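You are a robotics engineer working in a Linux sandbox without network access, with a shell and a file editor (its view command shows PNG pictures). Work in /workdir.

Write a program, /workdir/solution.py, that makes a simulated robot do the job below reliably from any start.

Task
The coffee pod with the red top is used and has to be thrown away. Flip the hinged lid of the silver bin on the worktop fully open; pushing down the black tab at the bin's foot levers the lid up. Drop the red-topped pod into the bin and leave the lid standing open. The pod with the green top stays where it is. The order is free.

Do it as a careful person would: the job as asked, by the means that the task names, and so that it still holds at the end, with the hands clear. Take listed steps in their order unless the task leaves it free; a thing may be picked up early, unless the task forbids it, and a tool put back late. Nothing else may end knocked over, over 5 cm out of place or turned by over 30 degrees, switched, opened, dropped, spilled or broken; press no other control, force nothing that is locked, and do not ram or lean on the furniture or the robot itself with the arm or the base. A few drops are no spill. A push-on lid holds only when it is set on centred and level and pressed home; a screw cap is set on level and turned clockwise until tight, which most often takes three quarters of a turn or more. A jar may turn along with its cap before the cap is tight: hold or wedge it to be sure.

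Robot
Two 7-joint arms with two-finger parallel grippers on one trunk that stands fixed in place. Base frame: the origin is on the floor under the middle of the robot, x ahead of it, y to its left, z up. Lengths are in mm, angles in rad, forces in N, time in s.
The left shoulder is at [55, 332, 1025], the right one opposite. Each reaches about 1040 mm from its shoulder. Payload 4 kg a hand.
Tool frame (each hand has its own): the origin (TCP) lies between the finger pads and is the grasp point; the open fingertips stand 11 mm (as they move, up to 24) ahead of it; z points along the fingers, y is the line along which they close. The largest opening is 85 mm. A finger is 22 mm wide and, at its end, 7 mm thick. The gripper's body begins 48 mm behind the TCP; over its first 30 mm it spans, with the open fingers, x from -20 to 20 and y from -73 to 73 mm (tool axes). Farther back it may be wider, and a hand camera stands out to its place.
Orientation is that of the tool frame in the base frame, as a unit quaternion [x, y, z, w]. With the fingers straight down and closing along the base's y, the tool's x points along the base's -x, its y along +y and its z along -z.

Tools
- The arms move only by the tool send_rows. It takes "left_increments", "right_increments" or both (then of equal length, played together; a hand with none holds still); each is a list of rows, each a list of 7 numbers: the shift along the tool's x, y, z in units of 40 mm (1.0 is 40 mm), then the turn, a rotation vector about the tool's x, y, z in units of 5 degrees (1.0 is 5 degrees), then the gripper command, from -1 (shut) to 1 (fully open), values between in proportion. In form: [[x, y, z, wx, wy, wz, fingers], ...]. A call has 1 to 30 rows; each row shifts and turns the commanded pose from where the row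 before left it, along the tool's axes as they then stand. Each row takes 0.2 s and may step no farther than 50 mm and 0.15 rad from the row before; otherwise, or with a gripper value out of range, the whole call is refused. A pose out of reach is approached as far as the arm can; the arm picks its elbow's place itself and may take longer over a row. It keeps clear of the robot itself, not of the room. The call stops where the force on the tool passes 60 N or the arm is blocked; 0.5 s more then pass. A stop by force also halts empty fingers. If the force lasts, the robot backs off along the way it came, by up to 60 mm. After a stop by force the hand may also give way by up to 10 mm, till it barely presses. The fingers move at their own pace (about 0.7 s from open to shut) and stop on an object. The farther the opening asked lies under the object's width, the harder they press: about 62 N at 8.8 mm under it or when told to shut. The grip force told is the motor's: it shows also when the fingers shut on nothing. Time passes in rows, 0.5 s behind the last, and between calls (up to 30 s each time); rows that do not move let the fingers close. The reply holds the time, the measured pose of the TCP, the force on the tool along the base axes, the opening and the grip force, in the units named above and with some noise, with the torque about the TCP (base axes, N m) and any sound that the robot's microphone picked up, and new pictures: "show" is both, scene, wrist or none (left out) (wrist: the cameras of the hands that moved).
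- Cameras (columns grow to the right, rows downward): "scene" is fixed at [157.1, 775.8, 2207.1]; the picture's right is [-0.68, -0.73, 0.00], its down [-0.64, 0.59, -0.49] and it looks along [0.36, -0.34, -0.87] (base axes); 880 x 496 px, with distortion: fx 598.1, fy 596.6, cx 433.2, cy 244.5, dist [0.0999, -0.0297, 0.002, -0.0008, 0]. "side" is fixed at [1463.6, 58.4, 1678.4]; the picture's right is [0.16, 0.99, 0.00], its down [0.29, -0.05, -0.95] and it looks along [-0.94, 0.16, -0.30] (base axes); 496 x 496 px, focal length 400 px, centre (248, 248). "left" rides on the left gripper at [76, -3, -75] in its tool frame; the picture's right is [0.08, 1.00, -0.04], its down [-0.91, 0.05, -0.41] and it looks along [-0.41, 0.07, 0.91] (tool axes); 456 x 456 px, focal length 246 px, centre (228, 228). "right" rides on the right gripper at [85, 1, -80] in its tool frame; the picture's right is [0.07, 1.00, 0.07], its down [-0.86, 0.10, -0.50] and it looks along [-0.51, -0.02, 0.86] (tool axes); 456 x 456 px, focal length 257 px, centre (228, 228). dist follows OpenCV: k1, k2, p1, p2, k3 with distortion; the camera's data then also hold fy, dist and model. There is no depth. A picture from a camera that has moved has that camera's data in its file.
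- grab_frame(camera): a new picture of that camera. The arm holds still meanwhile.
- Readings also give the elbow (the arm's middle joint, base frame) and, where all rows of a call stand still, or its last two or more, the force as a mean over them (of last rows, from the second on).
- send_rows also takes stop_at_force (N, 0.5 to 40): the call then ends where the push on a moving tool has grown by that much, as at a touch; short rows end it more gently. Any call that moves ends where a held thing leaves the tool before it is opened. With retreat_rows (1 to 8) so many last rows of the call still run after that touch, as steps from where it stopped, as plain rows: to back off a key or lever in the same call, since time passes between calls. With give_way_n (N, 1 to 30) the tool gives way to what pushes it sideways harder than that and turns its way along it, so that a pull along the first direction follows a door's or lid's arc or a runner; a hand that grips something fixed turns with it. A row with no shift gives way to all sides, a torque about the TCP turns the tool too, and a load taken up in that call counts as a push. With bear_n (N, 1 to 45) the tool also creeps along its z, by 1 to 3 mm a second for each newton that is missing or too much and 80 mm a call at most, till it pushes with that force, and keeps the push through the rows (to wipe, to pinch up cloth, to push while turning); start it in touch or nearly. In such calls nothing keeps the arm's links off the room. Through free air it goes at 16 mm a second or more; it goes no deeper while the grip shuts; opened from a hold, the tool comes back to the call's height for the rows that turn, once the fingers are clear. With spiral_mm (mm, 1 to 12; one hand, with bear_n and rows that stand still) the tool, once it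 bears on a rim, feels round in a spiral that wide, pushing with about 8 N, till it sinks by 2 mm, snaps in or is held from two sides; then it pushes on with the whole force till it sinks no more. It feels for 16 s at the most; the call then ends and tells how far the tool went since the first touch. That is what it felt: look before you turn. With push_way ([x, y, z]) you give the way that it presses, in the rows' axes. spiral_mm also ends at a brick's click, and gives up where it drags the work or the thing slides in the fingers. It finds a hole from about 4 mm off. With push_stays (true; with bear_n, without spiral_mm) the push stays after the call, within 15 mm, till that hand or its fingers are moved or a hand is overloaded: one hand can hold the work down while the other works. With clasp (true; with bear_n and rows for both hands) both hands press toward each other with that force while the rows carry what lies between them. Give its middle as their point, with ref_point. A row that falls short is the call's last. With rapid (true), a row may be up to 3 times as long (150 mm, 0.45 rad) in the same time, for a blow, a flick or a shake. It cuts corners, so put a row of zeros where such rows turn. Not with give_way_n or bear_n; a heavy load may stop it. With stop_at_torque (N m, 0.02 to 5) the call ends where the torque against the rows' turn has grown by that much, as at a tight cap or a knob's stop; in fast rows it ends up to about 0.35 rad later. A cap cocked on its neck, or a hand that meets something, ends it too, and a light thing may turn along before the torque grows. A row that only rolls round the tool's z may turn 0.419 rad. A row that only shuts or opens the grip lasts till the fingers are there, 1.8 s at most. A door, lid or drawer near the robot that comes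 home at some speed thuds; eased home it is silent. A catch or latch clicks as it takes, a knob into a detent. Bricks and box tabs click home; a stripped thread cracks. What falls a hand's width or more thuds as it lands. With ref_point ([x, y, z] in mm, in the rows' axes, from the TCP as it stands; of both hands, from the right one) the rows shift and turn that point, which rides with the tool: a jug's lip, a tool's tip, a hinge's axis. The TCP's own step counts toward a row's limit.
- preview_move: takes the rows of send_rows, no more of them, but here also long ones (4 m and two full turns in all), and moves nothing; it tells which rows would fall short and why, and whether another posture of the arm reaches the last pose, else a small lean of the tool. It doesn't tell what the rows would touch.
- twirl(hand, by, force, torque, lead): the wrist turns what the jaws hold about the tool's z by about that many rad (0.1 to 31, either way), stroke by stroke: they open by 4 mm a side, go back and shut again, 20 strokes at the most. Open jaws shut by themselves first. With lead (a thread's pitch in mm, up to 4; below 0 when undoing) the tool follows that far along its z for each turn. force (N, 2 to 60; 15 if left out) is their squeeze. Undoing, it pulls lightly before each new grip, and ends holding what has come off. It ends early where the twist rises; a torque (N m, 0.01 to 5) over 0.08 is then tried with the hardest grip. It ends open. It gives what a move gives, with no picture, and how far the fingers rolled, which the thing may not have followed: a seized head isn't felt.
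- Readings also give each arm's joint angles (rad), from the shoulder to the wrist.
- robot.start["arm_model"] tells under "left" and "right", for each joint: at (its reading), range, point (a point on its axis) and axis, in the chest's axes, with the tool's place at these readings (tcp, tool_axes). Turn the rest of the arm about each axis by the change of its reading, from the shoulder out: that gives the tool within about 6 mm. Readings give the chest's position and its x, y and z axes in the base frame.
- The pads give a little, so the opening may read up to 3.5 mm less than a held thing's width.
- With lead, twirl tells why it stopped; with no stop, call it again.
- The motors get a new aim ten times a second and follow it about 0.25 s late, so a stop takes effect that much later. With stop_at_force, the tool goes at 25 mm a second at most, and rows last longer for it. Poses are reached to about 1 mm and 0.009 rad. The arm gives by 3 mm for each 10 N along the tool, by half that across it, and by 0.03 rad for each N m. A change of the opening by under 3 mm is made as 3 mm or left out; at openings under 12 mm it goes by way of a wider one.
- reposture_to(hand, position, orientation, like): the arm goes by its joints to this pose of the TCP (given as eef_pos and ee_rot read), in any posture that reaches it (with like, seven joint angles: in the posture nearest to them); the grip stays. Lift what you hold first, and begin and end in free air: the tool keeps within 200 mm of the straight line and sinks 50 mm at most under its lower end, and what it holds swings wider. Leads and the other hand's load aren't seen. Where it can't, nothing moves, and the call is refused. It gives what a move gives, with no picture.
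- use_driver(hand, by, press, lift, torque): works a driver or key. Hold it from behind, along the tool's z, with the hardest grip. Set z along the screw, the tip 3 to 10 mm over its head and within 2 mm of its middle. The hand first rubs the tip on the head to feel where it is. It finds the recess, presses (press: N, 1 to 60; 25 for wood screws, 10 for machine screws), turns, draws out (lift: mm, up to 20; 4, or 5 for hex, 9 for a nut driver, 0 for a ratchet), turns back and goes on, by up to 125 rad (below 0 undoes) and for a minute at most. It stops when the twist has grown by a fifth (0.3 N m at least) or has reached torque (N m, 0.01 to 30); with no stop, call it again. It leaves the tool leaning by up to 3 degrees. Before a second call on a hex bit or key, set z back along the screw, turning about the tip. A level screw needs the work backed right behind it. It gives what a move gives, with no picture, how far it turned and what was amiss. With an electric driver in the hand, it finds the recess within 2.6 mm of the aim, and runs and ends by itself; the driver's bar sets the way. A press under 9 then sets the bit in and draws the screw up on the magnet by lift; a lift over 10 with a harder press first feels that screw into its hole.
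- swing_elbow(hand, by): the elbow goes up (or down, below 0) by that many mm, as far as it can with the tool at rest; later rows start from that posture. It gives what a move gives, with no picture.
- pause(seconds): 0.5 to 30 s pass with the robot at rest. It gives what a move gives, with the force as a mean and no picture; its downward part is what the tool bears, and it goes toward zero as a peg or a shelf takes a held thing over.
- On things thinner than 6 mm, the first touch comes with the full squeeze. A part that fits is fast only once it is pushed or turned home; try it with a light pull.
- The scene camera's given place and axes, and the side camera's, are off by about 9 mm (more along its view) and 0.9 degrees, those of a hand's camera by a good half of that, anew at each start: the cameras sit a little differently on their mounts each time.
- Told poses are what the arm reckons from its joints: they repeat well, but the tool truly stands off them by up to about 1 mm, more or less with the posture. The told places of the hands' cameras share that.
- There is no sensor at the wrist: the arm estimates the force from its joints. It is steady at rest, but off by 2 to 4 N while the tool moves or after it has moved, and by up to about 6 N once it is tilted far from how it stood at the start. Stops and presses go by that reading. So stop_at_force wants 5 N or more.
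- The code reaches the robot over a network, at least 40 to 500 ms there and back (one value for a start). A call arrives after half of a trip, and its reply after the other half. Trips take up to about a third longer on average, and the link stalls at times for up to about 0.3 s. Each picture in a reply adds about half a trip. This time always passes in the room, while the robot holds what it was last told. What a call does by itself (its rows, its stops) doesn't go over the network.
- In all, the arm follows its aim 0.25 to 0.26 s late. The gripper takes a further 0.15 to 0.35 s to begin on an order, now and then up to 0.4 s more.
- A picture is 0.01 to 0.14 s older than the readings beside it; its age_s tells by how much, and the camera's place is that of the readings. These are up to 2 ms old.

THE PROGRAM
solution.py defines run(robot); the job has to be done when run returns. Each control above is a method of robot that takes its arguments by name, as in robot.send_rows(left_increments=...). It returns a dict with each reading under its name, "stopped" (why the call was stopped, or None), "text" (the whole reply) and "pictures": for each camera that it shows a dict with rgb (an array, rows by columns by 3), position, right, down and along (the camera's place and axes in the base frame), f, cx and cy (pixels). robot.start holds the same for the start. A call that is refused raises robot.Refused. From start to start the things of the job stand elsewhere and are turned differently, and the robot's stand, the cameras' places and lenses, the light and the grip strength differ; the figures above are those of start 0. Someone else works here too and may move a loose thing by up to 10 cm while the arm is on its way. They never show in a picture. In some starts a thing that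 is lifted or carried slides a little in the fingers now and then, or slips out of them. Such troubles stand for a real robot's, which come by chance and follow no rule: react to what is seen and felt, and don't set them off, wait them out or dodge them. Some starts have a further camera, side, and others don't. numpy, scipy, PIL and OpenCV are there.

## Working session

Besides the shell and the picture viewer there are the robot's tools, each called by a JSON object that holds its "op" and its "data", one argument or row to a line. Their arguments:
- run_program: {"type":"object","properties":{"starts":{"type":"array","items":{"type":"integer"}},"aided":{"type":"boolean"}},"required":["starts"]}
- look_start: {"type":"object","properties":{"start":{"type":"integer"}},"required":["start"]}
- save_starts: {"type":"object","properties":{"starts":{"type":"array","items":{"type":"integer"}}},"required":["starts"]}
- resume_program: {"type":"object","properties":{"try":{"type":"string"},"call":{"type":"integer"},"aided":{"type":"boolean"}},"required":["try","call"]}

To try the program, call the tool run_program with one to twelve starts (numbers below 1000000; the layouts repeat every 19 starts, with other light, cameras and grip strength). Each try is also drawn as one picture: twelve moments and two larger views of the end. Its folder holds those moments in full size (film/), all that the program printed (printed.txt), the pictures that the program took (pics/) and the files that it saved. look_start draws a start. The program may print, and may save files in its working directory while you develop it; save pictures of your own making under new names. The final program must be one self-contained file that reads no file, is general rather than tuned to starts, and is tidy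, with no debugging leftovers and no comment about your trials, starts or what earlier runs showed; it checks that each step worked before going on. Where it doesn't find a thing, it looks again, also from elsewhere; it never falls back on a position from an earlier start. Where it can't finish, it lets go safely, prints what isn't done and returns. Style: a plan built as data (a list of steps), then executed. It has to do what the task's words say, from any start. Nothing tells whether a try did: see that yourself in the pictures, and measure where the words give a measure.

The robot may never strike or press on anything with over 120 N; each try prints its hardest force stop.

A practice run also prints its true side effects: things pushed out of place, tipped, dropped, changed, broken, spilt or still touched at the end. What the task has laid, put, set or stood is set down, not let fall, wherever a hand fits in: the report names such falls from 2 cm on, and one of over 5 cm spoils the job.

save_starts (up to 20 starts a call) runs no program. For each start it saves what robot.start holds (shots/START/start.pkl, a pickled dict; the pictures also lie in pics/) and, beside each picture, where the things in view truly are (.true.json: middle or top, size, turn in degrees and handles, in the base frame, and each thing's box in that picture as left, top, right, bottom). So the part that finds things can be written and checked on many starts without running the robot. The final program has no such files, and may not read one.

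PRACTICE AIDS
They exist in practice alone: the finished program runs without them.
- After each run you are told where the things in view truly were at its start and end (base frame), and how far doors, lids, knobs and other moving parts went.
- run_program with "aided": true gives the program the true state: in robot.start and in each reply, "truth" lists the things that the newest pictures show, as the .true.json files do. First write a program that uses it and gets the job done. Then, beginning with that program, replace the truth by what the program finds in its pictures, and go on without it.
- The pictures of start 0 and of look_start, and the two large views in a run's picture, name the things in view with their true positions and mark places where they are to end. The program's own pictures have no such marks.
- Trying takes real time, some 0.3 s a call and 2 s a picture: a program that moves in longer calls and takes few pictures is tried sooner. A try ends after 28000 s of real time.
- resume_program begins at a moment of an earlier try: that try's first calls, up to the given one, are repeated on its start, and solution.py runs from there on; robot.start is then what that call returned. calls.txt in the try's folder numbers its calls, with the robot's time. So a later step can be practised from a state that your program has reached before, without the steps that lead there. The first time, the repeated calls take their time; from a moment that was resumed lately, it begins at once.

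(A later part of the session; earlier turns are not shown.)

```bash
cd /workdir && cat src/40_plan.py src/45_strokes.py src/50_hand.py
```

```text
# --------------------------------------------------------------------------- motion planning

UNFIT = -1000.0


@dataclass
class Stroke:
    """A run of tool poses that one arm can follow, and its posture at each."""
    score: float
    space: Space
    pos: np.ndarray
    rot: np.ndarray
    postures: np.ndarray

    def following(self, old, new):
        """The same stroke for a thing that is now known to stand in the new frame, not the old."""
        return replace(self, pos=new.to_base(old.to_local(self.pos)), rot=new.axes @ old.axes.T @ self.rot)


def best_strokes(shape, posture, least=6.0, ample=35.0, detour=2.5, haste=0.0):
    """Breed strokes of one shape for merit, clearance and ease. Returns the workable ones, best first.

    shape(pick) draws its free quantities by pick(low, high). It returns their merit and a list of
    stages, each with a space, positions and orientations.
    """
    def express(genes):
        columns = iter(genes.T)
        merit, stages = shape(lambda low, high: low + (high - low) * next(columns))
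        spaces, pos, rot = zip(*stages)
        return merit, spaces, np.stack(pos, 1), np.stack(rot, 1)

    def parents(fitness, count):
        pool = np.argsort(-fitness)[:max(np.sum(fitness > UNFIT), 120)]
        return pool[(RNG.random(count) ** 2 * len(pool)).astype(int)]

    def mutated(genes, width):
        return (genes + RNG.normal(0, width, genes.shape) * RNG.random((len(genes), 1))) % 1

    genes = RNG.random((3000, 14))
    for last in (False, False, False, True):
        merit, spaces, pos, rot = express(genes)
        arm = spaces[0].arm
        room = np.min([space.hand_clearance(pos[:, k], rot[:, k]) for k, space in enumerate(spaces)], 0)
        lack = np.maximum(least - room, 0.3 * (norm(pos - 310 * rot[..., 2] - arm.shoulder).max(1) - 720))
        fitness = np.where(lack > 0, UNFIT - lack, merit + np.minimum(room, ample))
        if last or np.sum(fitness > UNFIT) > 300:
            break
        genes = mutated(genes[parents(fitness, 2000)], 0.2)

    genes = genes[parents(fitness, 1000)]
    seeds = RNG.uniform(arm.low, arm.high, (len(genes), 7)) * 0.8
    seeds[::2] = posture + RNG.normal(0, 0.5, seeds[::2].shape)
    strokes = []
    for rounds in (35, 10, 10):
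        merit, spaces, pos, rot = express(genes)
        track, missed = [np.clip(seeds, arm.low, arm.high)], 0.0
        for k in range(len(spaces)):
            reached, error = arm.solve(track[-1], pos[:, k], rot[:, k], 6 if k else rounds)
            track, missed = track + [reached], np.maximum(missed, error)
        room = np.min([space.clearance(q) for space, q in zip(spaces, track[1:])], 0)
        slack = np.min([arm.slack(q) for q in track[1:]], 0)
        track = np.stack(track[1:], 1)
        jump = np.abs(np.diff(track, axis=1)).max((1, 2), initial=0)
        elbow = arm.chain(track[:, -1])[0][:, 3, 2] - arm.shoulder[2]
        lack = np.max([missed - 2, least - room, 100 * (0.07 - slack), 100 * (jump - 0.65)], 0)
        score = (merit + np.minimum(room, ample) + 50 * np.minimum(slack, 0.35) + 0.03 * np.minimum(elbow, 250)
                 - detour * norm(track[:, 0] - posture) - haste * jump)
        fitness = np.where(lack > 0, UNFIT - lack, score)
        strokes += [Stroke(score[i], spaces[0], pos[i], rot[i], track[i]) for i in np.flatnonzero(fitness > UNFIT)]
        chosen = parents(fitness, 400)
        genes, seeds = mutated(genes[chosen], 0.1), track[chosen, 0] + RNG.normal(0, 0.15, (len(chosen), 7))
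    return sorted(strokes, key=lambda stroke: -stroke.score)


def distinct(strokes, count):
    """The best few strokes that differ clearly in posture."""
    chosen = []
    for stroke in strokes:
        if len(chosen) < count and all(norm(stroke.postures[0] - other.postures[0]) > 1.2 for other in chosen):
            chosen.append(stroke)
    return chosen


def between(a, b, step=0.03):
    return np.linspace(a, b, int(norm(b - a) / step) + 2)


def find_way(space, start, goal, margin):
    """Postures that lead from start to goal by straight joint moves, or None (RRT-Connect)."""
    ends = np.array([start, goal])
    at_ends = space.clearance(ends) - 3

    def free_part(a, b):
        """The postures from a toward b up to the first tight one, and whether they get to b."""
        q = between(a, b)
        wanted = np.minimum((at_ends + 40 * norm(q[:, None] - ends)).min(1), margin)
        tight = np.flatnonzero(space.clearance(q) < wanted)
        return (q[:tight[0]], False) if len(tight) else (q, True)

    def grow(tree, target):
        branch = min(tree, key=lambda way: norm(way[-1] - target))
        q, whole = free_part(branch[-1], target)
        if whole or len(q) > 5:
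            tree.append(branch + [target if whole else q[int(0.7 * len(q))]])
            return tree[-1], whole
        return branch, False

    def shorten(way):
        for _ in range(60):
            if len(way) < 3:
                break
            i, j = np.sort(RNG.choice(len(way) - 1, 2, replace=False))
            a, b = (way[k] + RNG.random() * (way[k + 1] - way[k]) for k in (i, j))
            if free_part(a, b)[1]:
                way = way[:i + 1] + [a, b] + way[j + 1:]
        short, i = [way[0]], 0
        while i < len(way) - 1:
            i = next(j for j in range(len(way) - 1, i, -1) if j == i + 1 or free_part(way[i], way[j])[1])
            short.append(way[i])
        return short

    if free_part(start, goal)[1]:
        return [start, goal]
    trees = [[[start]], [[goal]]]
    for attempt in range(300):
        side = attempt % 2
        near = start + RNG.random() * (goal - start) if attempt % 4 < 2 else ends[side]
        target = near + RNG.normal(0, RNG.uniform(0.2, 1.0), 7)
        first, _ = grow(trees[side], np.clip(target, space.arm.low + 0.15, space.arm.high - 0.15))
        second, met = grow(trees[1 - side], first[-1])
        if met:
            way = first + second[-2::-1]
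            return shorten(way[::-1] if side else way)
    return None


def short_legs(arm, a, b):
    """Cut a joint move into legs along which the tool goes fairly straight."""
    pos, _ = arm.pose(np.linspace(a, b, 11))
    bulge = norm(pos - np.linspace(pos[0], pos[-1], 11)).max()
    sag = min(pos[0, 2], pos[-1, 2]) - pos[:, 2].min()
    if bulge < 60 and sag < 25 and np.abs(b - a).max() < 1.6:
        return [b]
    return short_legs(arm, a, (a + b) / 2) + short_legs(arm, (a + b) / 2, b)


def leading_point(rot, way):
    """From the TCP to the part of the shut fingertips that touches first when they move that way."""
    sideways = np.clip(np.einsum("nij,ni->nj", rot[..., :2], np.broadcast_to(way, rot.shape[:2])) * 8, -1, 1)
    return np.einsum("nij,nj->ni", rot[..., :2], sideways * [11, 7]) + fingertip(SHUT) * rot[..., 2]


def pedal_stages(space, rot, pick):
    """Shut fingers over the pedal, then with the pedal down."""
    out, aside = pick(-4, 12), pick(-35, 35)
    touch = space.bin.to_base(PEDAL_SPOT + np.c_[out, aside, 0 * out]) - leading_point(rot, -UP)
    over = replace(space, opening=SHUT, lid_angles=(0.0,))
    down = replace(over, touching=True, pedal=18.0, lid_angles=tuple(np.linspace(0, LID_OPEN, 7)))
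    merit = -0.012 * aside ** 2 - 0.1 * out ** 2
    return merit, [(over, touch + 35 * UP, rot), (down, touch - PEDAL_TRAVEL * UP, rot)]


def lid_stage(space, angle, spot, rot, standoff=0.0):
    """Shut fingertips at, or a little before, a spot on the lid's underside."""
    lid = lid_frame(space.bin, angle)
    pos = lid.to_base(spot + (LID_UNDERSIDE - standoff) * UP) - leading_point(rot, lid.axes[:, 2])
    return replace(space, opening=SHUT, lid_angles=(angle,), touching=not standoff), pos, rot


def pedal_strokes(space, posture):
    def shape(pick):
        steep = pick(0.3, 1.4)
        merit, stages = pedal_stages(space, aimed(direction(pick(-PI, PI), -steep), pick(-PI, PI)), pick)
        return merit + 15 * np.sin(steep), stages

    return best_strokes(shape, posture)


def push_strokes(space, posture, first):
    """Shut fingers before the underside of the raised lid, on with it to its stop, and back off."""
    def shape(pick):
        spot = direction(pick(-2, 2), 0.0) * 108 * np.sqrt(pick(0, 1))[:, None]
        slant = pick(0.05, 1.5)
        grip = aimed(direction(pick(-PI, PI), slant), pick(-PI, PI))
        lag = pick(0, 1) * np.minimum(slant / 0.8, 1)
        stages = []
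        for angle, standoff in [(first, 32), (first, 0), ((first + LID_OPEN) / 2, 0), (LID_OPEN, 0), (LID_OPEN, 40)]:
            rot = lid_frame(space.bin, angle).axes @ turn(np.outer(lag, [0, angle - LID_OPEN, 0])) @ grip
            stages.append(lid_stage(space, angle, spot, rot, standoff))
        return 0.25 * spot[:, 0] + 15 * np.minimum(slant, 0.9), stages

    return best_strokes(shape, posture)


def catch_strokes(space, posture):
    """For one hand alone: pedal down, up under the sinking lid, on with it to its stop, and back off."""
    def shape(pick):
        bearing, roll = pick(-0.9, 0.9), pick(-PI, PI)
        spot = direction(bearing, 0.0) * pick(92, 106)[:, None]
        heading = np.arctan2(*space.bin.axes[1::-1, 0]) + PI + bearing + pick(-1.3, 1.3)
        low = aimed(direction(heading + pick(-0.5, 0.5), -pick(0.3, 0.9)), roll + pick(-0.5, 0.5))
        level = aimed(direction(heading, pick(-0.3, 0.25)), roll)
        high = aimed(direction(heading + pick(-0.8, 0.8), pick(0, 1)), roll + pick(-1.2, 1.2))
        merit, stages = pedal_stages(space, low, pick)
        start, caught = stages[-1][1], lid_stage(space, LID_CAUGHT, spot, level)[1]
        beside = caught + 66 * unit(spot) @ space.bin.axes.T
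        lid_shut = replace(stages[0][0], touching=True)
        for share, pos in ((0.33, start + 0.36 * (beside - start)), (0.66, start + 0.72 * (beside - start)),
                           (0.95, 0.55 * beside + 0.45 * caught), (1.0, caught)):
            stages.append((lid_shut, pos, turn(share * turn_between(low, level)) @ low))
        for share in np.linspace(0, 1, 8):
            angle = LID_CAUGHT + share * (LID_OPEN - LID_CAUGHT)
            stages.append(lid_stage(space, angle, spot, turn(share * turn_between(level, high)) @ level))
        stages.append(lid_stage(space, LID_OPEN, spot, high, 40))
        slant = high[..., 2] @ lid_frame(space.bin, LID_OPEN).axes[:, 2]
        return np.where(slant > 0.03, merit + 10 * slant - 5 * np.abs(bearing), 2 * UNFIT), stages

    return best_strokes(shape, posture, haste=40)


def grasp_strokes(space, posture, middle):
    """Open fingers short of the pod, round it, and lifting it."""
    def shape(pick):
        lean = pick(0.02, 1.1)
        rot = aimed(direction(pick(-PI, PI), lean - PI / 2), PI * np.round(pick(0, 1)))
        at, free = np.tile(middle, (len(rot), 1)), replace(space, opening=OPEN)
        return -12 * np.abs(lean - 0.4), [(free, at - 85 * rot[..., 2], rot), (replace(free, touching=True), at, rot),
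                                          (replace(free, opening=2 * POD_RADIUS), at + 60 * UP, rot)]

    return best_strokes(shape, posture)


def drop_strokes(space, posture):
    """The pod over the bin's mouth, then in it."""
    def shape(pick):
        lean, aside, height = pick(0.05, 1.5), pick(0, 55), pick(-30, 50)
        rot = aimed(direction(pick(-PI, PI), lean - PI / 2), PI * np.round(pick(0, 1)) + pick(-0.3, 0.3))
        at = space.bin.to_base(direction(pick(-PI, PI), 0.0) * aside[:, None] + np.outer(BIN_HEIGHT + height, UP))
        over = at - 45 * rot[..., 2] + np.outer(55 - height - 30 * np.cos(lean), UP).clip(0)
        return -0.25 * (aside + height), [(replace(space, opening=2 * POD_RADIUS, load=POD_BULK), over, rot),
                                          (replace(space, opening=RELEASE, load=POD_BULK), at, rot)]

    return best_strokes(shape, posture, least=10, detour=6)


def view_strokes(space, posture, target, side, distance):
    """Poses from which the hand's camera sees the target, best from that side and that far."""
    def shape(pick):
        back = unit(unit(side) + pick(0, 1.3)[:, None] * direction(pick(-PI, PI), np.arcsin(pick(-1, 1))))
        far = pick(0.85, 1.7)
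        rot = aimed(-back, pick(-PI, PI)) @ aimed(space.arm.gaze[None], np.zeros(1))[0].T
        eye = target + distance * back * far[:, None]
        merit = 80 * (back @ unit(side) - 1) - 50 * np.abs(far - 1)
        merit[hidden_by_bin(space.bin, space.lid_angles[-1], eye, target)] = 2 * UNFIT
        return merit, [(space, eye - rot @ space.arm.eye, rot)]

    return best_strokes(shape, posture, least=20, ample=50, detour=5)


def rest_strokes(space, posture, things):
    """Poses beside the hand's own shoulder, well away from the things."""
    def shape(pick):
        pos = np.c_[pick(120, 380), pick(380, 640) * np.sign(space.arm.shoulder[1]), pick(1100, 1260)]
        rot = aimed(direction(pick(-PI, PI), -pick(0.9, 1.55)), pick(-PI, PI))
        return 0.2 * np.minimum(norm((pos[:, None] - things)[..., :2]).min(1), 480), [(space, pos, rot)]

    return best_strokes(shape, posture, least=20, ample=70, detour=6)


# ---------------------------------------------------------------------------- moving the hands

class Hand:
    """One hand of the robot: its latest readings and the calls that move it."""

    def __init__(self, name, robot, readings):
        self.name, self.robot, self.readings = name, robot, readings
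        self.arm = Arm(name, robot.start)
        self.opening = min(float(self.read("width")), OPEN)
        self.way_out = None

    def read(self, what):
        return np.array(self.readings[f"{self.name}_{what}"], float)

    @property
    def pos(self):
        return self.read("eef_pos")

    @property
    def rot(self):
        return Rotation.from_quat(self.read("ee_rot")).as_matrix()

    @property
    def posture(self):
        return self.read("joint angles")

    def send(self, rows, **options):
        """Play rows of shifts and turns in tool axes. Returns why they were stopped, or None."""
        for first in range(0, len(rows), 30):
            scaled = [[*map(float, row[:3] / 40), *map(float, np.degrees(row[3:]) / 5),
                       float(2 * self.opening / OPEN - 1)] for row in rows[first:first + 30]]
            self.readings.update(self.robot.send_rows(**{f"{self.name}_increments": scaled}, **options))
            if self.readings["stopped"]:
                break
        return self.readings["stopped"]

    def glide(self, positions, orientations=None, step=20.0, **options):
        """Go straight through the poses, by step mm a row. Returns why it was stopped, or None."""
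        pos, rot, rows = self.pos, self.rot, []
        for k, target in enumerate(positions):
            spin = np.zeros(3) if orientations is None else turn_between(rot, orientations[k])
            count = int(max(norm(target - pos) / step, norm(spin) / 0.1)) + 1
            for _ in range(count):
                rows.append(np.r_[(target - pos) @ rot, spin @ rot] / count)
                rot = turn(spin / count) @ rot
            pos = target
        return self.send(rows, **options)

    def grip(self, opening):
        if opening != self.opening:
            self.opening = opening
            self.send(np.zeros((2, 6)))

    def whip(self, positions, orientations):
        """Go through the poses as fast as the arm can, one row each."""
        pos, rot = np.r_[[self.pos], positions], np.r_[[self.rot], orientations]
        moves = np.stack([np.diff(pos, axis=0), turn_between(rot[:-1], rot[1:])], 1)
        return self.send((moves @ rot[:-1]).reshape(-1, 6), rapid=True)

    def swing(self, posture):
        """Go by the joints to a nearby posture. Returns why it was stopped, or None."""
        pos, rot = self.arm.pose(np.linspace(self.posture, posture, 6)[1:])
        try:
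            self.readings.update(self.robot.reposture_to(
                hand=self.name, position=pos[-1].tolist(),
                orientation=Rotation.from_matrix(rot[-1]).as_quat().tolist(), like=posture.tolist()))
        except self.robot.Refused as refusal:
            print("DBG refused", refusal, self.posture.round(2), posture.round(2))
            return self.glide(pos, rot, step=30)
        return self.readings["stopped"]

    def back_off(self):
        """Leave what the fingers are at by the way they came."""
        way, self.way_out = self.way_out, None
        if way:
            self.glide(*way, step=8)

    def holds(self):
        """Whether something the size of a pod is squeezed between the fingers."""
        return self.read("grasp_force") > 8 and self.read("width") > POD_RADIUS
```

```bash
cd /workdir && cat src/80_job.py src/90_run.py src/dev.py
```

```text
# ------------------------------------------------------------------------------------ the steps

class Job:
    """The steps of the job. Each checks its own outcome and raises Trouble where it fell short."""

    def __init__(self, robot):
        self.robot, self.readings = robot, dict(robot.start)
        self.hands = [Hand(name, robot, self.readings) for name in ("left", "right")]
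        self.fixed_cameras = [name for name in ("scene", "side") if name in robot.start["pictures"]]
        self.belief = Belief()
        self.views = []
        self.on_pedal = self.on_lid = self.on_pod = None        # each a hand and its stroke
        self.lid_open = self.pod_binned = False

    # Looking

    def look(self, *hands, fixed=True):
        """New pictures from the fixed cameras and from these hands."""
        balls = [hand.arm.balls(hand.posture[None], hand.opening) for hand in self.hands]
        arms = np.concatenate([centres[0] for centres, _ in balls]), np.concatenate([radii for _, radii in balls])
        names = self.fixed_cameras * fixed + [hand.name for hand in hands]
        views = [View(name, self.robot.grab_frame(camera=name)["pictures"][name], arms) for name in names]
        self.views += map(self.belief.admit, views)
        return views

    def study(self, views, pods=("red", "green")):
        """Bring the belief up to date. Returns what the pictures showed."""
        seen = set()
        for view in views:
            if self.belief.see_bin(view):
                seen.add("bin")
            if self.belief.worktop:
                seen.update(colour for colour in pods if self.belief.see_pod(view, colour))
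        return seen

    def look_closely(self, target, side, distance, hands=None):
        """Bring a hand's camera before the target, if one gets there, and take pictures."""
        choice = self.choose(hands or self.hands,
                             lambda hand: view_strokes(self.space(hand), hand.posture, target, side, distance))
        if not choice:
            return self.look(*self.hands)
        self.travel(*choice)
        return self.look(choice[0])

    def measure_lid(self, hand):
        """The lid's angle. Where the first pictures don't settle it, a free hand looks from the side."""
        views = self.look(*self.hands)
        self.study(views)
        if not self.belief.see_lid(views):
            bin_frame = self.belief.bin
            side = bin_frame.axes[:, 1] * np.sign(bin_frame.to_local(hand.arm.shoulder)[1])
            views += self.look_closely(bin_frame.to_base([-60, 0, 450]), side + 0.3 * UP, 400, [hand])
            if not self.belief.see_lid(views):
                raise Trouble("the pictures don't show how far the lid is open")
        return self.belief.lid

    # Getting about

    def other(self, hand):
        return self.hands[hand is self.hands[0]]

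    def space(self, hand, other_postures=(), pods=("red", "green")):
        """What the hand has to keep clear of now, with the other arm in each of those postures."""
        belief, other = self.belief, self.other(hand)
        centres = [other.arm.shoulder[None]]
        radii = [[110.0]]
        for colour in belief.found.intersection(pods):
            centres.append(belief.pod(colour).to_base([POD_HEIGHT / 2 * UP]))
            radii.append([POD_BULK + belief.doubt(belief.PODS[colour])])
        for posture in other_postures:
            balls = other.arm.balls(posture[None], other.opening)
            centres.append(balls[0][0])
            radii.append(balls[1] + 15)
        return Space(hand.arm, belief.worktop, belief.basket, belief.bin, (belief.lid,),
                     (np.concatenate(centres), np.concatenate(radii)), hand.opening,
                     doubt=max(belief.doubt(belief.BIN) - 5, 0))

    @staticmethod
    def choose(hands, strokes_for):
        """The hand with the best stroke, and that stroke; or None."""
        options = [(hand, stroke) for hand in hands for stroke in strokes_for(hand)[:1]]
        return max(options, key=lambda option: option[1].score, default=None)

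    def travel(self, hand, stroke, may_ask=True):
        """Take the hand through free air to where the stroke begins."""
        other, loaded = self.other(hand), hand.holds()
        may_ask &= not other.way_out
        if may_ask and self.space(other, stroke.postures).clearance(other.posture[None])[0] < 15:
            self.rest(other)
        for margin in (40, 30, 20, 12):
            space = self.space(hand, [other.posture], pods=("green",) if loaded else ("red", "green"))
            way = find_way(replace(space, load=POD_BULK * loaded), hand.posture, stroke.postures[0], margin)
            if not way and may_ask:
                self.rest(other)
                may_ask = False
            if way and self.follow(hand, way, loaded):
                return
        raise Trouble(f"the {hand.name} arm finds no free way")

    @staticmethod
    def follow(hand, way, loaded):
        """Returns whether the arm kept to the way up to its end."""
        for a, b in zip(way, way[1:]):
            for posture in short_legs(hand.arm, a, b):
                stopped = hand.swing(posture)
                if loaded and not hand.holds():
                    raise Trouble("the pod slipped out of the fingers")
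                if stopped:
                    raise Trouble(f"the {hand.name} arm was stopped on its way: {stopped}")
                if np.abs(hand.posture - posture).max() > 0.3:
                    print("DBG strayed", (hand.posture - posture).round(2))
                    return False
        return True

    def rest(self, hand):
        """Draw the hand back beside its shoulder."""
        things = [self.belief.bin.origin] + [self.belief.pod(c).origin for c in self.belief.PODS if c in self.belief.found]
        space = self.space(hand, [self.other(hand).posture])
        for stroke in rest_strokes(space, hand.posture, np.array(things))[:1]:
            self.travel(hand, stroke, may_ask=False)

    def adjusted(self, stroke, old, new):
        """The stroke, fitted to a closer look at its thing."""
        fitted = stroke.following(old, new)
        if norm(fitted.pos - stroke.pos).max() > 12:
            raise Trouble("it doesn't stand where it was seen before")
        return fitted

    def let_go(self):
        """Take the fingers off whatever they touch."""
        for hand in sorted(self.hands, key=lambda hand: -hand.pos[2]):
            if hand.way_out and not hand.holds() and hand.opening != SHUT:
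                hand.grip(max(hand.opening, RELEASE))
            hand.back_off()
        if self.belief.lid < LID_STANDS:
            self.belief.lid = 0.0

    # The bin

    def find_bin(self):
        if self.views:
            for hand in self.hands:
                hand.glide([hand.pos + [-50, 40 * np.sign(hand.pos[1]), 50]], [turn([0, -0.25, 0]) @ hand.rot])
        views, belief = self.look(*self.hands), self.belief
        if "bin" not in self.study(views):
            raise Trouble("no picture shows the bin")
        belief.worktop = search_worktop(belief.align(views[0]), belief.bin)
        for view in views:
            for colour in belief.PODS:
                belief.see_pod(view, colour)
        belief.see_lid(views)
        belief.basket = search_basket(map(belief.align, views), belief.worktop)

    def inspect_bin(self):
        """Look at the pedal's side of the bin from close by, which also tells how the cameras sit."""
        belief = self.belief
        for bearing in (0.0, 0.9, -0.9, 2.0, -2.0):
            front = belief.bin.axes[:, 0]
            if "heading" not in belief.found:
                front = unit((belief.bin.origin - self.views[0].frame.origin) * [1, 1, 0])
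            side = turn(bearing * UP) @ front
            self.study(self.look_closely(belief.bin.origin + 145 * side + 130 * UP, side + 0.9 * UP, 330))
            wanted = {"heading"} if abs(bearing) > 1 else {"heading", "green"}
            if wanted <= belief.found and belief.doubt(belief.BIN + belief.LEVEL) < 6:
                belief.worktop = search_worktop(belief.align(self.views[0]), belief.bin)
                return
        raise Trouble("the pictures don't show the pedal clearly")

    def find_basket(self):
        """Narrow down where the wire basket stands, if it is near enough to hamper an arm."""
        belief = self.belief
        low, high = belief.basket = search_basket(map(belief.align, self.views), belief.worktop)
        middle = belief.worktop.to_base((low + high) / 2 + BASKET_BOW[1] * UP)
        hand = min(self.hands, key=lambda hand: norm(hand.arm.shoulder - middle))
        if norm(high - low) > 80 and norm(hand.arm.shoulder - middle) < 700:
            self.look_closely(middle, 1.2 * UP - belief.worktop.axes @ [0.4, 1, 0], 450, [hand])
            belief.basket = search_basket(map(belief.align, self.views), belief.worktop)

    def share_out_work(self):
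        """Pick a hand for the pedal and the other for the lid; else one hand for both."""
        pairs = []
        for hand in self.hands:
            other = self.other(hand)
            pushes = distinct(push_strokes(self.space(other), other.posture, LID_BY_PEDAL), 25)
            presses = distinct(pedal_strokes(self.space(hand), hand.posture), 8) if pushes else []
            for rank, press in enumerate(presses):
                space = replace(self.space(other, press.postures), opening=SHUT, lid_angles=())
                clear = [push for push in pushes if space.clearance(push.postures).min() > 15]
                if not clear and rank < 2:
                    clear = push_strokes(space, other.posture, LID_BY_PEDAL)
                pairs += [(1.5 * press.score + push.score, (hand, press), (other, push)) for push in clear[:1]]
        if pairs:
            _, self.on_pedal, self.on_lid = max(pairs, key=lambda pair: pair[0])
        else:
            self.on_lid = None
            self.on_pedal = self.choose(self.hands, lambda hand: catch_strokes(self.space(hand), hand.posture))
        if not self.on_pedal:
            raise Trouble("no hand reaches the pedal")

    def press_pedal(self):
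        hand, stroke = self.on_pedal
        other = self.other(hand)
        sweep = replace(self.space(other), lid_angles=tuple(np.linspace(0, LID_OPEN, 7)))
        if sweep.clearance(other.posture[None])[0] < 30:
            self.rest(other)
        hand.grip(SHUT)
        self.travel(hand, stroke)
        if "bin" not in self.study(self.look(hand)):
            raise Trouble("no picture shows the bin")
        stroke = self.adjusted(stroke, stroke.space.bin, self.belief.bin)
        self.on_pedal, bottom = (hand, stroke), stroke.pos[1]
        hand.way_out = stroke.pos[:1], stroke.rot[:1]
        hand.glide([bottom + (PEDAL_TRAVEL + 12) * UP], stroke.rot[:1], step=10)
        hand.glide([bottom + 2 * UP], step=3, stop_at_force=40)
        for _ in range(5):
            height = hand.pos[2]
            hand.glide([hand.pos - 2.5 * UP], step=1.3)
            if height - hand.pos[2] < 1.5:
                break
        print("DBG pedal", (hand.pos - bottom).round(1), hand.read("ft_force"))
        if abs(hand.pos[2] - bottom[2]) > 7:
            raise Trouble("the pedal did not go down to its stop")
        self.belief.lid = LID_BY_PEDAL
        if self.belief.see_lid(self.look()) and self.belief.lid < LID_BY_PEDAL - 0.2:
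            raise Trouble("the pedal did not lift the lid")

    def catch_lid(self):
        """Leave the pedal, get under the lid while it sinks, and lift it on to its stop."""
        hand, stroke = self.on_pedal
        hand.way_out = None
        if hand.whip(stroke.pos[2:6], stroke.rot[2:6]):
            hand.way_out = [hand.pos + 60 * self.belief.bin.axes[:, 0]], None
            raise Trouble("the hand was stopped on its way to the lid")
        self.belief.lid = LID_CAUGHT
        if self.belief.see_lid(self.look()) and self.belief.lid == 0:
            hand.way_out = stroke.pos[7:8], stroke.rot[7:8]
            raise Trouble("the lid shut before the hand was under it")
        self.ease_lid(hand, stroke.pos[7:], stroke.rot[7:])

    def push_lid(self):
        """With a free hand, push the raised lid on to its stop."""
        def strokes_for(hand):
            other = self.other(hand)
            near = self.on_lid[1].postures[0] if other.way_out else hand.posture
            return push_strokes(self.space(hand, [other.posture] if other.way_out else []), near, self.belief.lid)

        choice = self.choose([hand for hand in self.hands if not hand.way_out], strokes_for)
        if not choice:
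            raise Trouble("no free hand reaches the lid")
        hand, stroke = self.on_lid = choice
        hand.grip(SHUT)
        self.travel(hand, stroke)
        self.study(self.look(), pods=())
        stroke = self.adjusted(stroke, stroke.space.bin, self.belief.bin)
        self.ease_lid(hand, stroke.pos[1:], stroke.rot[1:])

    def ease_lid(self, hand, pos, rot):
        """Follow the lid's arc, the last bit slowly, and back off from the stop."""
        stopped = hand.glide(pos[:-2], rot[:-2], step=10)
        if not stopped:
            hand.glide(pos[-2:-1], rot[-2:-1], step=4, stop_at_force=9)
        print("DBG lid", stopped, self.readings["stopped"], (hand.pos - pos[-2]).round(1), hand.read("ft_force"))
        hand.way_out = [hand.pos + pos[-1] - pos[-2]], None
        if stopped:
            raise Trouble(f"the hand was stopped at the lid: {stopped}")
        self.belief.lid = LID_OPEN

    def check_lid(self):
        angle = self.measure_lid(min(self.hands, key=lambda hand: norm(hand.arm.shoulder - self.belief.bin.origin)))
        self.lid_open = angle > LID_OPEN - 0.05
        if not self.lid_open:
            raise Trouble(f"the lid stands at {np.degrees(angle):.0f} degrees")

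    # The pod

    def find_pod(self):
        """Look for the red pod, if need be from over several parts of the worktop."""
        belief = self.belief
        if "red" in self.study(self.look()):
            return
        places = [belief.pod("red").origin] if "red" in belief.found else []
        places += [belief.worktop.to_base([x, y, 0]) for y in (-720, -200) for x in (120, 460)]
        for place in places:
            outward = unit((place - belief.bin.origin) * [1, 1, 0])
            if "red" in self.study(self.look_closely(place + POD_HEIGHT * UP, UP + 0.5 * outward, 350)):
                return
        raise Trouble("no picture shows the red pod")

    def pick_up_pod(self):
        def strokes_for(hand):
            space = self.space(hand, pods=("green",))
            grasps = grasp_strokes(space, hand.posture, pod.to_base(GRIP_HEIGHT * UP))[:1]
            drops = drop_strokes(space, grasps[0].postures[-1])[:1] if grasps else []
            return [replace(grasps[0], score=grasps[0].score + drop.score) for drop in drops]

        pod = self.belief.pod("red")
        self.on_pod = self.choose(self.hands, strokes_for)
        if not self.on_pod:
            raise Trouble("no hand reaches both the red pod and the bin")
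        hand, stroke = self.on_pod
        hand.grip(OPEN)
        self.travel(hand, stroke)
        if "red" not in self.study(self.look(hand)):
            raise Trouble("the red pod is no longer there")
        stroke = self.adjusted(stroke, pod, self.belief.pod("red"))
        hand.way_out = stroke.pos[:1], stroke.rot[:1]
        if hand.glide(stroke.pos[:2], stroke.rot[:2], step=5, stop_at_force=10):
            raise Trouble("the fingers met something beside the pod")
        for squeeze in (4, 8, 12):
            if not hand.holds():
                hand.grip(2 * POD_RADIUS * pod.scale - squeeze)
                print("DBG grip", hand.opening, hand.read("width"), hand.read("grasp_force"))
        if not hand.holds():
            raise Trouble("the fingers closed on nothing")
        hand.way_out = stroke.pos[2:], stroke.rot[2:]
        hand.glide(*hand.way_out, step=10)
        if not hand.holds():
            raise Trouble("the pod slipped out of the fingers")
        hand.way_out = None

    def drop_pod(self):
        hand = self.on_pod[0]
        strokes = drop_strokes(self.space(hand, pods=("green",)), hand.posture)
        if not strokes:
            raise Trouble("the hand doesn't reach the bin's mouth")
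        self.travel(hand, strokes[0])
        views = self.look()
        self.study(views, pods=())
        if self.belief.see_lid(views) and self.belief.lid < LID_STANDS:
            raise Trouble("the lid has shut")
        stroke = self.adjusted(strokes[0], strokes[0].space.bin, self.belief.bin)
        hand.way_out = stroke.pos[:1], stroke.rot[:1]
        if hand.glide(stroke.pos[1:], stroke.rot[1:], step=12) and hand.holds():
            raise Trouble("the hand was stopped at the bin's mouth")
        print("DBG drop", hand.read("width"), hand.read("grasp_force"))
        hand.grip(RELEASE)
        print("DBG", self.readings["text"][:300], list(self.readings))
        hand.back_off()

    def check_pod(self):
        bin_frame = self.belief.bin
        views = self.look_closely(bin_frame.to_base((BIN_HEIGHT + 5) * UP), UP, 130, [self.on_pod[0]])
        self.pod_binned = "red" not in self.study(views)
        if not self.pod_binned:
            raise Trouble("the red pod is on the worktop")

    def clear_hands(self):
        for hand in sorted(self.hands, key=lambda hand: -hand.pos[2]):
            if norm((hand.pos - self.belief.bin.origin)[:2]) < 330:
                self.rest(hand)


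# ------------------------------------------------------------------------------------- the plan

@dataclass(frozen=True)
class Step:
    action: object
    again_from: object              # the action to go back to when this one fails
    needed: object = lambda job: True
    tries: int = 4


def lid_is_down(job):
    return job.belief.lid < LID_STANDS


def hands_are_empty(job):
    return not job.pod_binned and not any(hand.holds() for hand in job.hands)


PLAN = [
    Step(Job.find_bin, Job.find_bin),
    Step(Job.inspect_bin, Job.inspect_bin, tries=3),
    Step(Job.find_basket, Job.share_out_work),
    Step(Job.share_out_work, Job.inspect_bin, lid_is_down, tries=3),
    Step(Job.press_pedal, Job.inspect_bin, lid_is_down),
    Step(Job.catch_lid, Job.share_out_work, lambda job: lid_is_down(job) and not job.on_lid),
    Step(Job.push_lid, Job.inspect_bin, lambda job: job.belief.lid < LID_OPEN - 0.05),
    Step(Job.let_go, Job.let_go),
    Step(Job.check_lid, Job.share_out_work),
    Step(Job.find_pod, Job.find_pod, hands_are_empty, tries=2),
    Step(Job.pick_up_pod, Job.find_pod, hands_are_empty, tries=8),
    Step(Job.drop_pod, Job.find_pod, lambda job: not job.pod_binned, tries=5),
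    Step(Job.check_pod, Job.find_pod, lambda job: not job.pod_binned),
    Step(Job.clear_hands, Job.clear_hands),
    Step(Job.check_lid, Job.share_out_work),
]


def run(robot):
    job, actions = Job(robot), [step.action for step in PLAN]
    failures, at = [0] * len(PLAN), 0
    while at < len(PLAN) and failures[at] < PLAN[at].tries:
        step = PLAN[at]
        try:
            if step.needed(job):
                step.action(job)
            at += 1
        except (Trouble, robot.Refused) as trouble:
            print(f"{step.action.__name__}: {trouble}")
            job.let_go()
            failures[at] += 1
            if failures[at] < step.tries:
                at = actions.index(step.again_from)
    if not job.lid_open:
        print("Not done: the lid does not stand fully open.")
    if not job.pod_binned:
        print("Not done: the red pod is not in the bin.")


# ---- development only
import pickle,time,functools
np.set_printoptions(suppress=True,linewidth=200,legacy='1.25')
LOG=[]
def _wrap(cls,name,after):
    f=getattr(cls,name)
    @functools.wraps(f)
    def g(self,*a,**k):
        t0=time.process_time(); r='raised'
        try:
            r=f(self,*a,**k); return r
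        finally: after(self,a,r,time.process_time()-t0)
    setattr(cls,name,g); return g
def _st(job,a,r,dt,n):
    b=job.belief
    print(f"== {n} t={job.readings['t']} cpu={dt:.1f} bin",b.bin.origin.round(1),np.degrees(b.mean[3]).round(1),b.mean[4].round(3),'sd',b.doubt([0,1,2]).round(1),'lid',np.degrees(b.lid).round(1),'red',b.mean[6:8].round(1),sorted(b.found),b.basket and np.r_[b.basket[0][:2],b.basket[1][:2]],[x and (x[0].name,round(x[1].score)) for x in(job.on_pedal,job.on_lid,job.on_pod)],r or '')
_new={s.action:None for s in PLAN}
for _f in _new: _new[_f]=_wrap(Job,_f.__name__,functools.partial(_st,n=_f.__name__))
PLAN=[replace(s,action=_new[s.action],again_from=_new[s.again_from]) for s in PLAN]
_wrap(Belief,'see_lid',lambda b,a,r,dt:print('   lid',r,b.dbg))
_wrap(Job,'study',lambda j,a,r,dt:print('   study',[v.name for v in a[0]],r))
_wrap(Job,'travel',lambda j,a,r,dt:print('   travel',a[0].name,a[0].pos.round(),round(a[1].score),f"t={j.readings['t']} cpu={dt:.1f}",r or ''))
_wrap(Job,'look',lambda j,a,r,dt:LOG.append(dict(rd={k:v for k,v in j.readings.items() if k not in('pictures','text','arm_model')},mean=j.belief.mean.copy(),cov=j.belief.cov.copy(),lid=j.belief.lid,pics=[(v.name,v._pic) for v in r],worktop=j.belief.worktop and (j.belief.worktop.origin,j.belief.worktop.axes))))
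_wrap(View,'__init__',lambda v,a,r,dt:setattr(v,'_pic',a[1]))
_run=run
def run(robot):
    try: _run(robot)
    finally: pickle.dump((robot.start,LOG),open('log.pkl','wb'))
```

```bash
cd /workdir && cat src/60_view.py src/65_find.py
```

```text
# ---------------------------------------------------------------------------------- pictures

def sample(image, pixels):
    """Values of an image between its pixels; zero outside it."""
    flat = np.clip(pixels.reshape(-1, 2), -9, 9000).astype(np.float32)
    grid = np.pad(flat, ((0, 1024 - len(flat) % 1024), (0, 0))).reshape(-1, 1024, 2)
    values = cv2.remap(image, grid, None, cv2.INTER_LINEAR).reshape(-1, *image.shape[2:])
    return values[:len(flat)].reshape(pixels.shape[:-1] + image.shape[2:])


def blur(image, sigma):
    return cv2.GaussianBlur(image, (0, 0), sigma)


def slope(image, sigma):
    """The gradient, scaled so that a sharp step shows about its own height."""
    smooth = blur(image, sigma) * (0.33 * np.hypot(sigma, 1)).astype(np.float32)
    return np.dstack([cv2.Sobel(smooth, -1, 1, 0), cv2.Sobel(smooth, -1, 0, 1)])


class View:
    """A picture, its camera, and where the robot's own arms are in the way."""

    def __init__(self, name, picture, arms):
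        self.name = name
        self.rgb = picture["rgb"].astype(np.float32) / 255
        self.grey = self.rgb.mean(2)
        self.told = Frame(np.array(picture["position"], float),
                          np.array([picture["right"], picture["down"], picture["along"]], float).T)
        self.frame = self.told
        self.focal = np.array([picture["f"], picture.get("fy", picture["f"])])
        self.centre = np.array([picture["cx"], picture["cy"]]) - 0.5
        self.lens = np.array(picture.get("dist", np.zeros(5)), float)
        self.free_depth = np.full(self.grey.shape, 1e4, np.float32)
        self.free_depth[[0, 1, -2, -1]] = self.free_depth[:, [0, 1, -2, -1]] = 0
        self.mask_out(*arms)

    def mask_out(self, centres, radii):
        coarse = np.stack(np.meshgrid(*(np.arange(1.5, n, 4) for n in self.grey.shape[::-1])), -1)
        offsets = centres - self.frame.origin
        radii = radii + 0.012 * norm(offsets)
        offsets, radii = offsets[norm(offsets) > radii + 5], radii[norm(offsets) > radii + 5]
        along = self.rays(coarse) @ offsets.T
        depth = np.where((along > 0) & (norm(offsets) ** 2 - along ** 2 < radii ** 2), along - radii, 1e4).min(-1)
        depth = cv2.resize(depth.astype(np.float32), self.grey.shape[::-1], interpolation=cv2.INTER_NEAREST)
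        self.free_depth = np.minimum(self.free_depth, depth)

    def correct(self, error):
        """Allow for the camera sitting off its told place by a shift and a turn in its own axes."""
        self.frame = Frame(self.told.to_base(error[:3]), self.told.axes @ turn(error[3:]))

    def project(self, points):
        local = self.frame.to_local(points)
        x, y = (local[..., i] / np.maximum(local[..., 2], 1) for i in (0, 1))
        k1, k2, p1, p2, k3 = self.lens
        r = np.minimum(x * x + y * y, 2.0)
        gain = 1 + r * (k1 + r * (k2 + r * k3)) + 2 * (p1 * np.clip(y, -2, 2) + p2 * np.clip(x, -2, 2))
        return np.stack([x * gain + p2 * r, y * gain + p1 * r], -1) * self.focal + self.centre

    def rays(self, pixels):
        flat = ((pixels - self.centre) / self.focal).reshape(-1, 1, 2)
        flat = cv2.undistortPoints(flat, np.eye(3), self.lens).reshape(pixels.shape)
        return unit(flat @ self.frame.axes[:, :2].T + self.frame.axes[:, 2])

    def shows(self, points):
        """Whether the points are in the picture and not behind an arm."""
        return sample(self.free_depth, np.round(self.project(points))) > norm(points - self.frame.origin)

    def pixels_per_mm(self, point):
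        return self.focal[0] / max(self.frame.to_local(point)[2], 50)

    def outline(self, frame, solid, spacing=4.0):
        """Points round the outline of a convex solid, in its own frame, and their outward normals."""
        pixels = self.project(frame.to_base(solid))
        if np.abs(pixels).max() > 3000:
            return np.zeros((0, 3)), np.zeros((0, 2))
        hull = cv2.convexHull(pixels.astype(np.float32), returnPoints=False)[:, 0]
        hull = np.r_[hull, hull[0]]
        sides = np.diff(pixels[hull], axis=0)
        run = np.r_[0, np.cumsum(norm(sides))]
        at = np.arange(spacing / 2, run[-1], spacing)
        points = np.stack([np.interp(at, run, solid[hull, i]) for i in range(3)], -1)
        return points, unit(sides[np.searchsorted(run, at) - 1, ::-1] * [1, -1])


def edge_offsets(image, pixels, normals, signs, reach):
    """How far along each normal the best edge lies, and its contrast. Sign 1 means darker inside."""
    steps = np.arange(-reach - 1, reach + 1.01, 0.5)
    profile = sample(image, pixels[:, None] + steps[:, None] * normals[:, None])
    rise = profile[:, 4:] - profile[:, :-4]
    rise = np.where(signs[:, None] == 0, np.abs(rise), rise * signs[:, None])
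    steps, rows = steps[2:-2], np.arange(len(rise))
    peak = np.argmax(rise * (1 - 0.5 * (steps / reach) ** 2), 1).clip(1, len(steps) - 2)
    before, top, after = (rise[rows, peak + k] for k in (-1, 0, 1))
    shift = 0.25 * (after - before) / np.maximum(2 * top - before - after, 1e-4)
    return steps[peak] + shift.clip(-0.5, 0.5), np.where(np.abs(shift) < 1, top, 0)


def ring(radius, z):
    return direction(np.linspace(0, 2 * PI, 72, endpoint=False), 0.0) * radius + z * UP


def tab(inner, outer, half_width, corner, low, high, rise=0.0):
    """A plate with rounded corners that sticks out along x."""
    rim = ring(corner, 0)[1::2]
    rim[:, 0] += np.where(rim[:, 0] > 0, outer - corner, inner + corner)
    rim[:, 1] += np.sign(rim[:, 1]) * (half_width - corner)
    rim[:, 2] = rise * (rim[:, 0] - (inner + outer) / 2)
    return np.r_[rim + low * UP, rim + high * UP]


# ------------------------------------------------------------------------ searching a picture

PEDAL = tab(126.0, 174.5, 47.0, 11.0, 37.0, 43.5)
LIP = tab(110.0, 144.0, 35.3, 8.6, 350.0, 356.6)
KNUCKLE = tab(-124.3, -119.4, 34.8, 1.0, 312.0, 359.0)
# Edges of the bin's black bands, and whether it is darker (1) or brighter (-1) above them.
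BANDS = ((ring(124.5, 3.0), 1), (ring(122.3, 27.5), -1), (ring(123.5, 338.0), 1))
LID_SHELL = np.r_[ring(124.5, 346), ring(125, 358), ring(108, 372), ring(65, 378.8), ring(10, 380)]
POD_TOP = ring(POD_RADIUS, POD_HEIGHT)


def grid(centre, span, step, axes=np.eye(3)):
    """A level square of points, [along x, along y]."""
    line = np.arange(-span, span + step / 2, step)
    return centre + line[:, None, None] * axes[:, 0] + line[None, :, None] * axes[:, 1]


def ground_colour(view, centre):
    """The colour of the pale worktop round a place on it."""
    points = grid(centre, 280, 10).reshape(-1, 3)
    colours = sample(view.rgb, view.project(points))[view.shows(points)]
    if len(colours) < 20:
        colours = view.rgb[::8, ::8].reshape(-1, 3)
    pale = colours.min(1)
    return np.median(colours[pale >= np.percentile(pale, 60)], 0)


def search_bin(view, centre, span, scales):
    """The foot of the upright drum, with its dark bands, that fits the picture best."""
    step = 7.0 if span > 200 else 4.0
    feet = grid(centre, span, step).reshape(-1, 1, 3)
    feet = feet[view.shows(feet + np.outer([0, 170, 345], UP)).any(1) | (span < 200)]
    gradient = slope(np.sqrt(view.grey), np.clip(0.5 * step * view.pixels_per_mm(centre), 1, 2.5))
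    to_eye = view.frame.origin - feet
    facing = np.arctan2(to_eye[..., 1], to_eye[..., 0])
    half = np.arccos(np.minimum(BIN_RADIUS / norm(to_eye[..., :2]), 0.9))
    near, all_round = facing + half * np.linspace(-0.9, 0.9, 18), facing + np.linspace(-3, 3, 28)
    best = (-np.inf, None, None)
    for scale in scales:
        def response(bearing, radius, z, sign, upright=False):
            points = feet + scale * (radius * direction(bearing, 0.0) + np.multiply.outer(z, UP))
            pixels = view.project(points)
            tangent = unit(view.project(points + (UP if upright else direction(bearing + PI / 2, 0.0))) - pixels)
            g = sample(gradient, pixels)
            across = g[..., 1] * tangent[..., 0] - g[..., 0] * tangent[..., 1]
            strength = (sign * across if sign else np.abs(across)) - 2 * np.abs((g * tangent).sum(-1))
            return np.clip(strength / 0.12, 0, 1).sum(1)

        score = (response(near, 124.5, 3.0, 1) + response(near, 122.3, 27.5, -1) + response(near, 123.5, 338.0, 1)
                 + response(all_round, 126.5, 353.0, 0)
                 + sum(response(facing + side * half, 122.3, np.linspace(50, 320, 9), 0, True) for side in (-1, 1)))
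        if score.max() > best[0]:
            best = (score.max(), feet[score.argmax(), 0], scale)
    return best[1:]


def heading_evidence(view, bin_frame, lid_angle, headings):
    """For each heading of the bin, how well its dark pedal, lip and hinge agree with the picture."""
    shade = blur(view.grey, 0.8) / ground_colour(view, bin_frame.origin).mean()
    evidence = np.zeros(len(headings))
    for k, heading in enumerate(headings):
        frame = replace(bin_frame, axes=turn(heading * UP))
        for solid, weight in ((PEDAL, 1.5), (LIP, lid_angle == 0), (KNUCKLE, lid_angle == 0)):
            size = view.pixels_per_mm(frame.to_base(solid[0]))
            points, normals = view.outline(frame, solid, 6 * size)
            clear = norm(points[:, :2]) > (128 if solid is LIP else 123)
            points, normals = frame.to_base(points[clear]), normals[clear]
            seen = view.shows(points) & ~hidden_by_bin(frame, lid_angle, view.frame.origin, points)
            pixels, reach = view.project(points[seen]), normals[seen] * max(7 * size, 2.5)
            inside, outside = sample(shade, pixels - reach), sample(shade, pixels + reach)
            evidence[k] += weight * (np.clip((outside - inside) / 0.3, -0.5, 1)
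                                     - np.clip((inside - 0.45) / 0.2, 0, 1)).sum()
    return evidence


def lid_evidence(view, bin_frame, angles):
    """For each angle of the lid, how well its outline agrees with the edges in the picture."""
    gradient = slope(np.sqrt(view.grey), 1.2)
    shut = lid_frame(Frame(np.zeros(3), np.eye(3)), 0.0)
    evidence = np.zeros(len(angles))
    for k, angle in enumerate(angles):
        lid = lid_frame(bin_frame, angle)
        for solid, least in ((LID_SHELL, 0), (LIP, 128)):
            points, normals = view.outline(lid, shut.to_local(solid), 6 * view.pixels_per_mm(lid.origin))
            spots = lid.to_base(points)
            seen = (norm(points[:, :2]) > least) & view.shows(spots)
            g, normals = sample(gradient, view.project(spots[seen])), normals[seen]
            strength = np.abs((g * normals).sum(1)) - 2 * np.abs((g * normals[:, ::-1]) @ [1, -1])
            evidence[k] += (np.clip(strength / 0.06, 0, 1) - 0.3).sum()
    return evidence


def search_worktop(view, bin_frame):
    """The worktop's free corner, from its front edge, its end and the rim of the sink."""
    step, span = 8.0, 1200.0
    tint = blur(view.rgb, 1.0) / ground_colour(view, bin_frame.origin)
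    pale = np.clip((tint.min(2) - 0.62) / 0.1, -1, 1).astype(np.float32)
    x, y = np.meshgrid(np.arange(-64, 600, step), np.arange(-1400, 72, step), indexing="ij")
    x, y = x + step / 2, y + step / 2
    top = (x > 0) & (y < 0) & (box_distance(np.dstack([x, y, 0 * x]), *SINK) > 0)
    border = ndimage.maximum_filter(top, 15) & ~ndimage.minimum_filter(top, 15)
    template = (np.where(top, 1, -1) * np.where(border, 1, 0.15)).astype(np.float32)
    points = grid(bin_frame.origin, span, step)
    known = view.shows(points) & ~hidden_by_bin(bin_frame, 0, view.frame.origin, points)
    plan = sample(pale, view.project(points)) * known

    def fit(heading):
        axes = turn(heading * UP)
        turned = grid(np.zeros(3), span, step, axes)
        score = cv2.matchTemplate(sample(plan, (turned[..., 1::-1] + span) / step), template, cv2.TM_CCORR)
        first = bin_frame.origin + turned[np.unravel_index(score.argmax(), score.shape)]
        return score.max(), heading, Frame(first - axes @ [x[0, 0], y[0, 0], 0], axes)

    rough = max(map(fit, np.radians(np.arange(-90, 120, 3.0))), key=lambda found: found[0])[1]
    return max(map(fit, rough + np.radians(np.arange(-3, 3.1, 0.5))), key=lambda found: found[0])[2]


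def search_basket(views, worktop):
    """The patch beyond the worktop's end in which the wire basket's middle lies, in the worktop's frame."""
    radius, middle = BASKET_BOW
    bow = direction(0.0, np.linspace(0, PI, 24)) * radius + middle * UP
    legs = [[side * radius, 0, z] for side in (-1, 1) for z in np.linspace(-150, middle, 8)]
    wires = np.r_[bow, legs, ring(*BASKET_RIM)[::2]]
    places = grid(np.array([290.0, 175.0, 0.0]), 78, 4).reshape(-1, 3)
    points = worktop.to_base(places[:, None] + wires)
    score = np.zeros(len(places))
    for view in views:
        size = view.pixels_per_mm(points.mean((0, 1)))
        width = 2 * int(6 * size + 1.5) + 1
        thin = cv2.morphologyEx(np.log(blur(view.rgb.max(2), 0.6) + 0.05), cv2.MORPH_BLACKHAT, np.ones((width, width)))
        thin = np.minimum(thin, 0.8)
        thin = blur(thin, max(5 * size, 1)) - blur(thin, 40 * size)
        score += (sample(thin, view.project(points)) * view.shows(points)).mean(1)
    likely = places[score >= min(score.max() - 0.05, 0.8 * score.max())] if score.max() > 0.1 else places
    search_basket.dbg = score.max()
    return likely.min(0), likely.max(0)


def hue_match(rgb, colour):
    """How purely red or green white-balanced pixels are, from 0 to 1."""
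    r, g, b = np.moveaxis(rgb, -1, 0)
    if colour == "red":
        return np.clip((r - np.maximum(g, b) - 0.7 * np.maximum(g - b, 0)) / (r + 0.08) / 0.55, 0, 1)
    return np.clip((g - np.maximum(r, b)) / (g + 0.08) / 0.25, 0, 1)


def search_pod(view, colour, worktop, bin_frame, lid_angle):
    """The foot of the pod that stands on the worktop with that colour on top, or None."""
    step = 3.0
    tops = grid(worktop.to_base([320, -450, POD_HEIGHT]), 540, step, worktop.axes)
    seen = view.shows(tops) & ~hidden_by_bin(bin_frame, lid_angle, view.frame.origin, tops)
    local = worktop.to_local(tops)
    allowed = seen & (box_distance(local, (0, -1000, 0), (680, 0, 99)) < 12)
    allowed &= box_distance(local, *SINK) > -18
    if not allowed.any():
        return None
    white = ground_colour(view, tops[allowed].mean(0) - POD_HEIGHT * UP)
    match = hue_match(sample(blur(view.rgb, 0.7), view.project(tops)) / white, colour).astype(np.float32)
    offsets = grid(np.zeros(3), 45, step)
    far, sector = norm(offsets), (np.arctan2(offsets[..., 1], offsets[..., 0]) * 3 // PI) % 6

    def mean_over(mask):
        return cv2.filter2D(match, -1, (mask / mask.sum()).astype(np.float32))

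    inside = np.sort([mean_over((far < 22) & (sector == k)) for k in range(6)], 0)
    around = np.sort([mean_over((far > 28) & (far < 42) & (sector == k)) for k in range(6)], 0)
    score = (0.7 * inside.mean(0) + 0.3 * inside[0] - 0.6 * around.mean(0) - 0.8 * around[2]) * allowed
    best = np.unravel_index(score.argmax(), score.shape)
    search_pod.dbg = (score[best], np.max(score * (norm(tops - tops[best]) > 45)))
    return tops[best] - POD_HEIGHT * UP if score[best] > 0.33 else None
```

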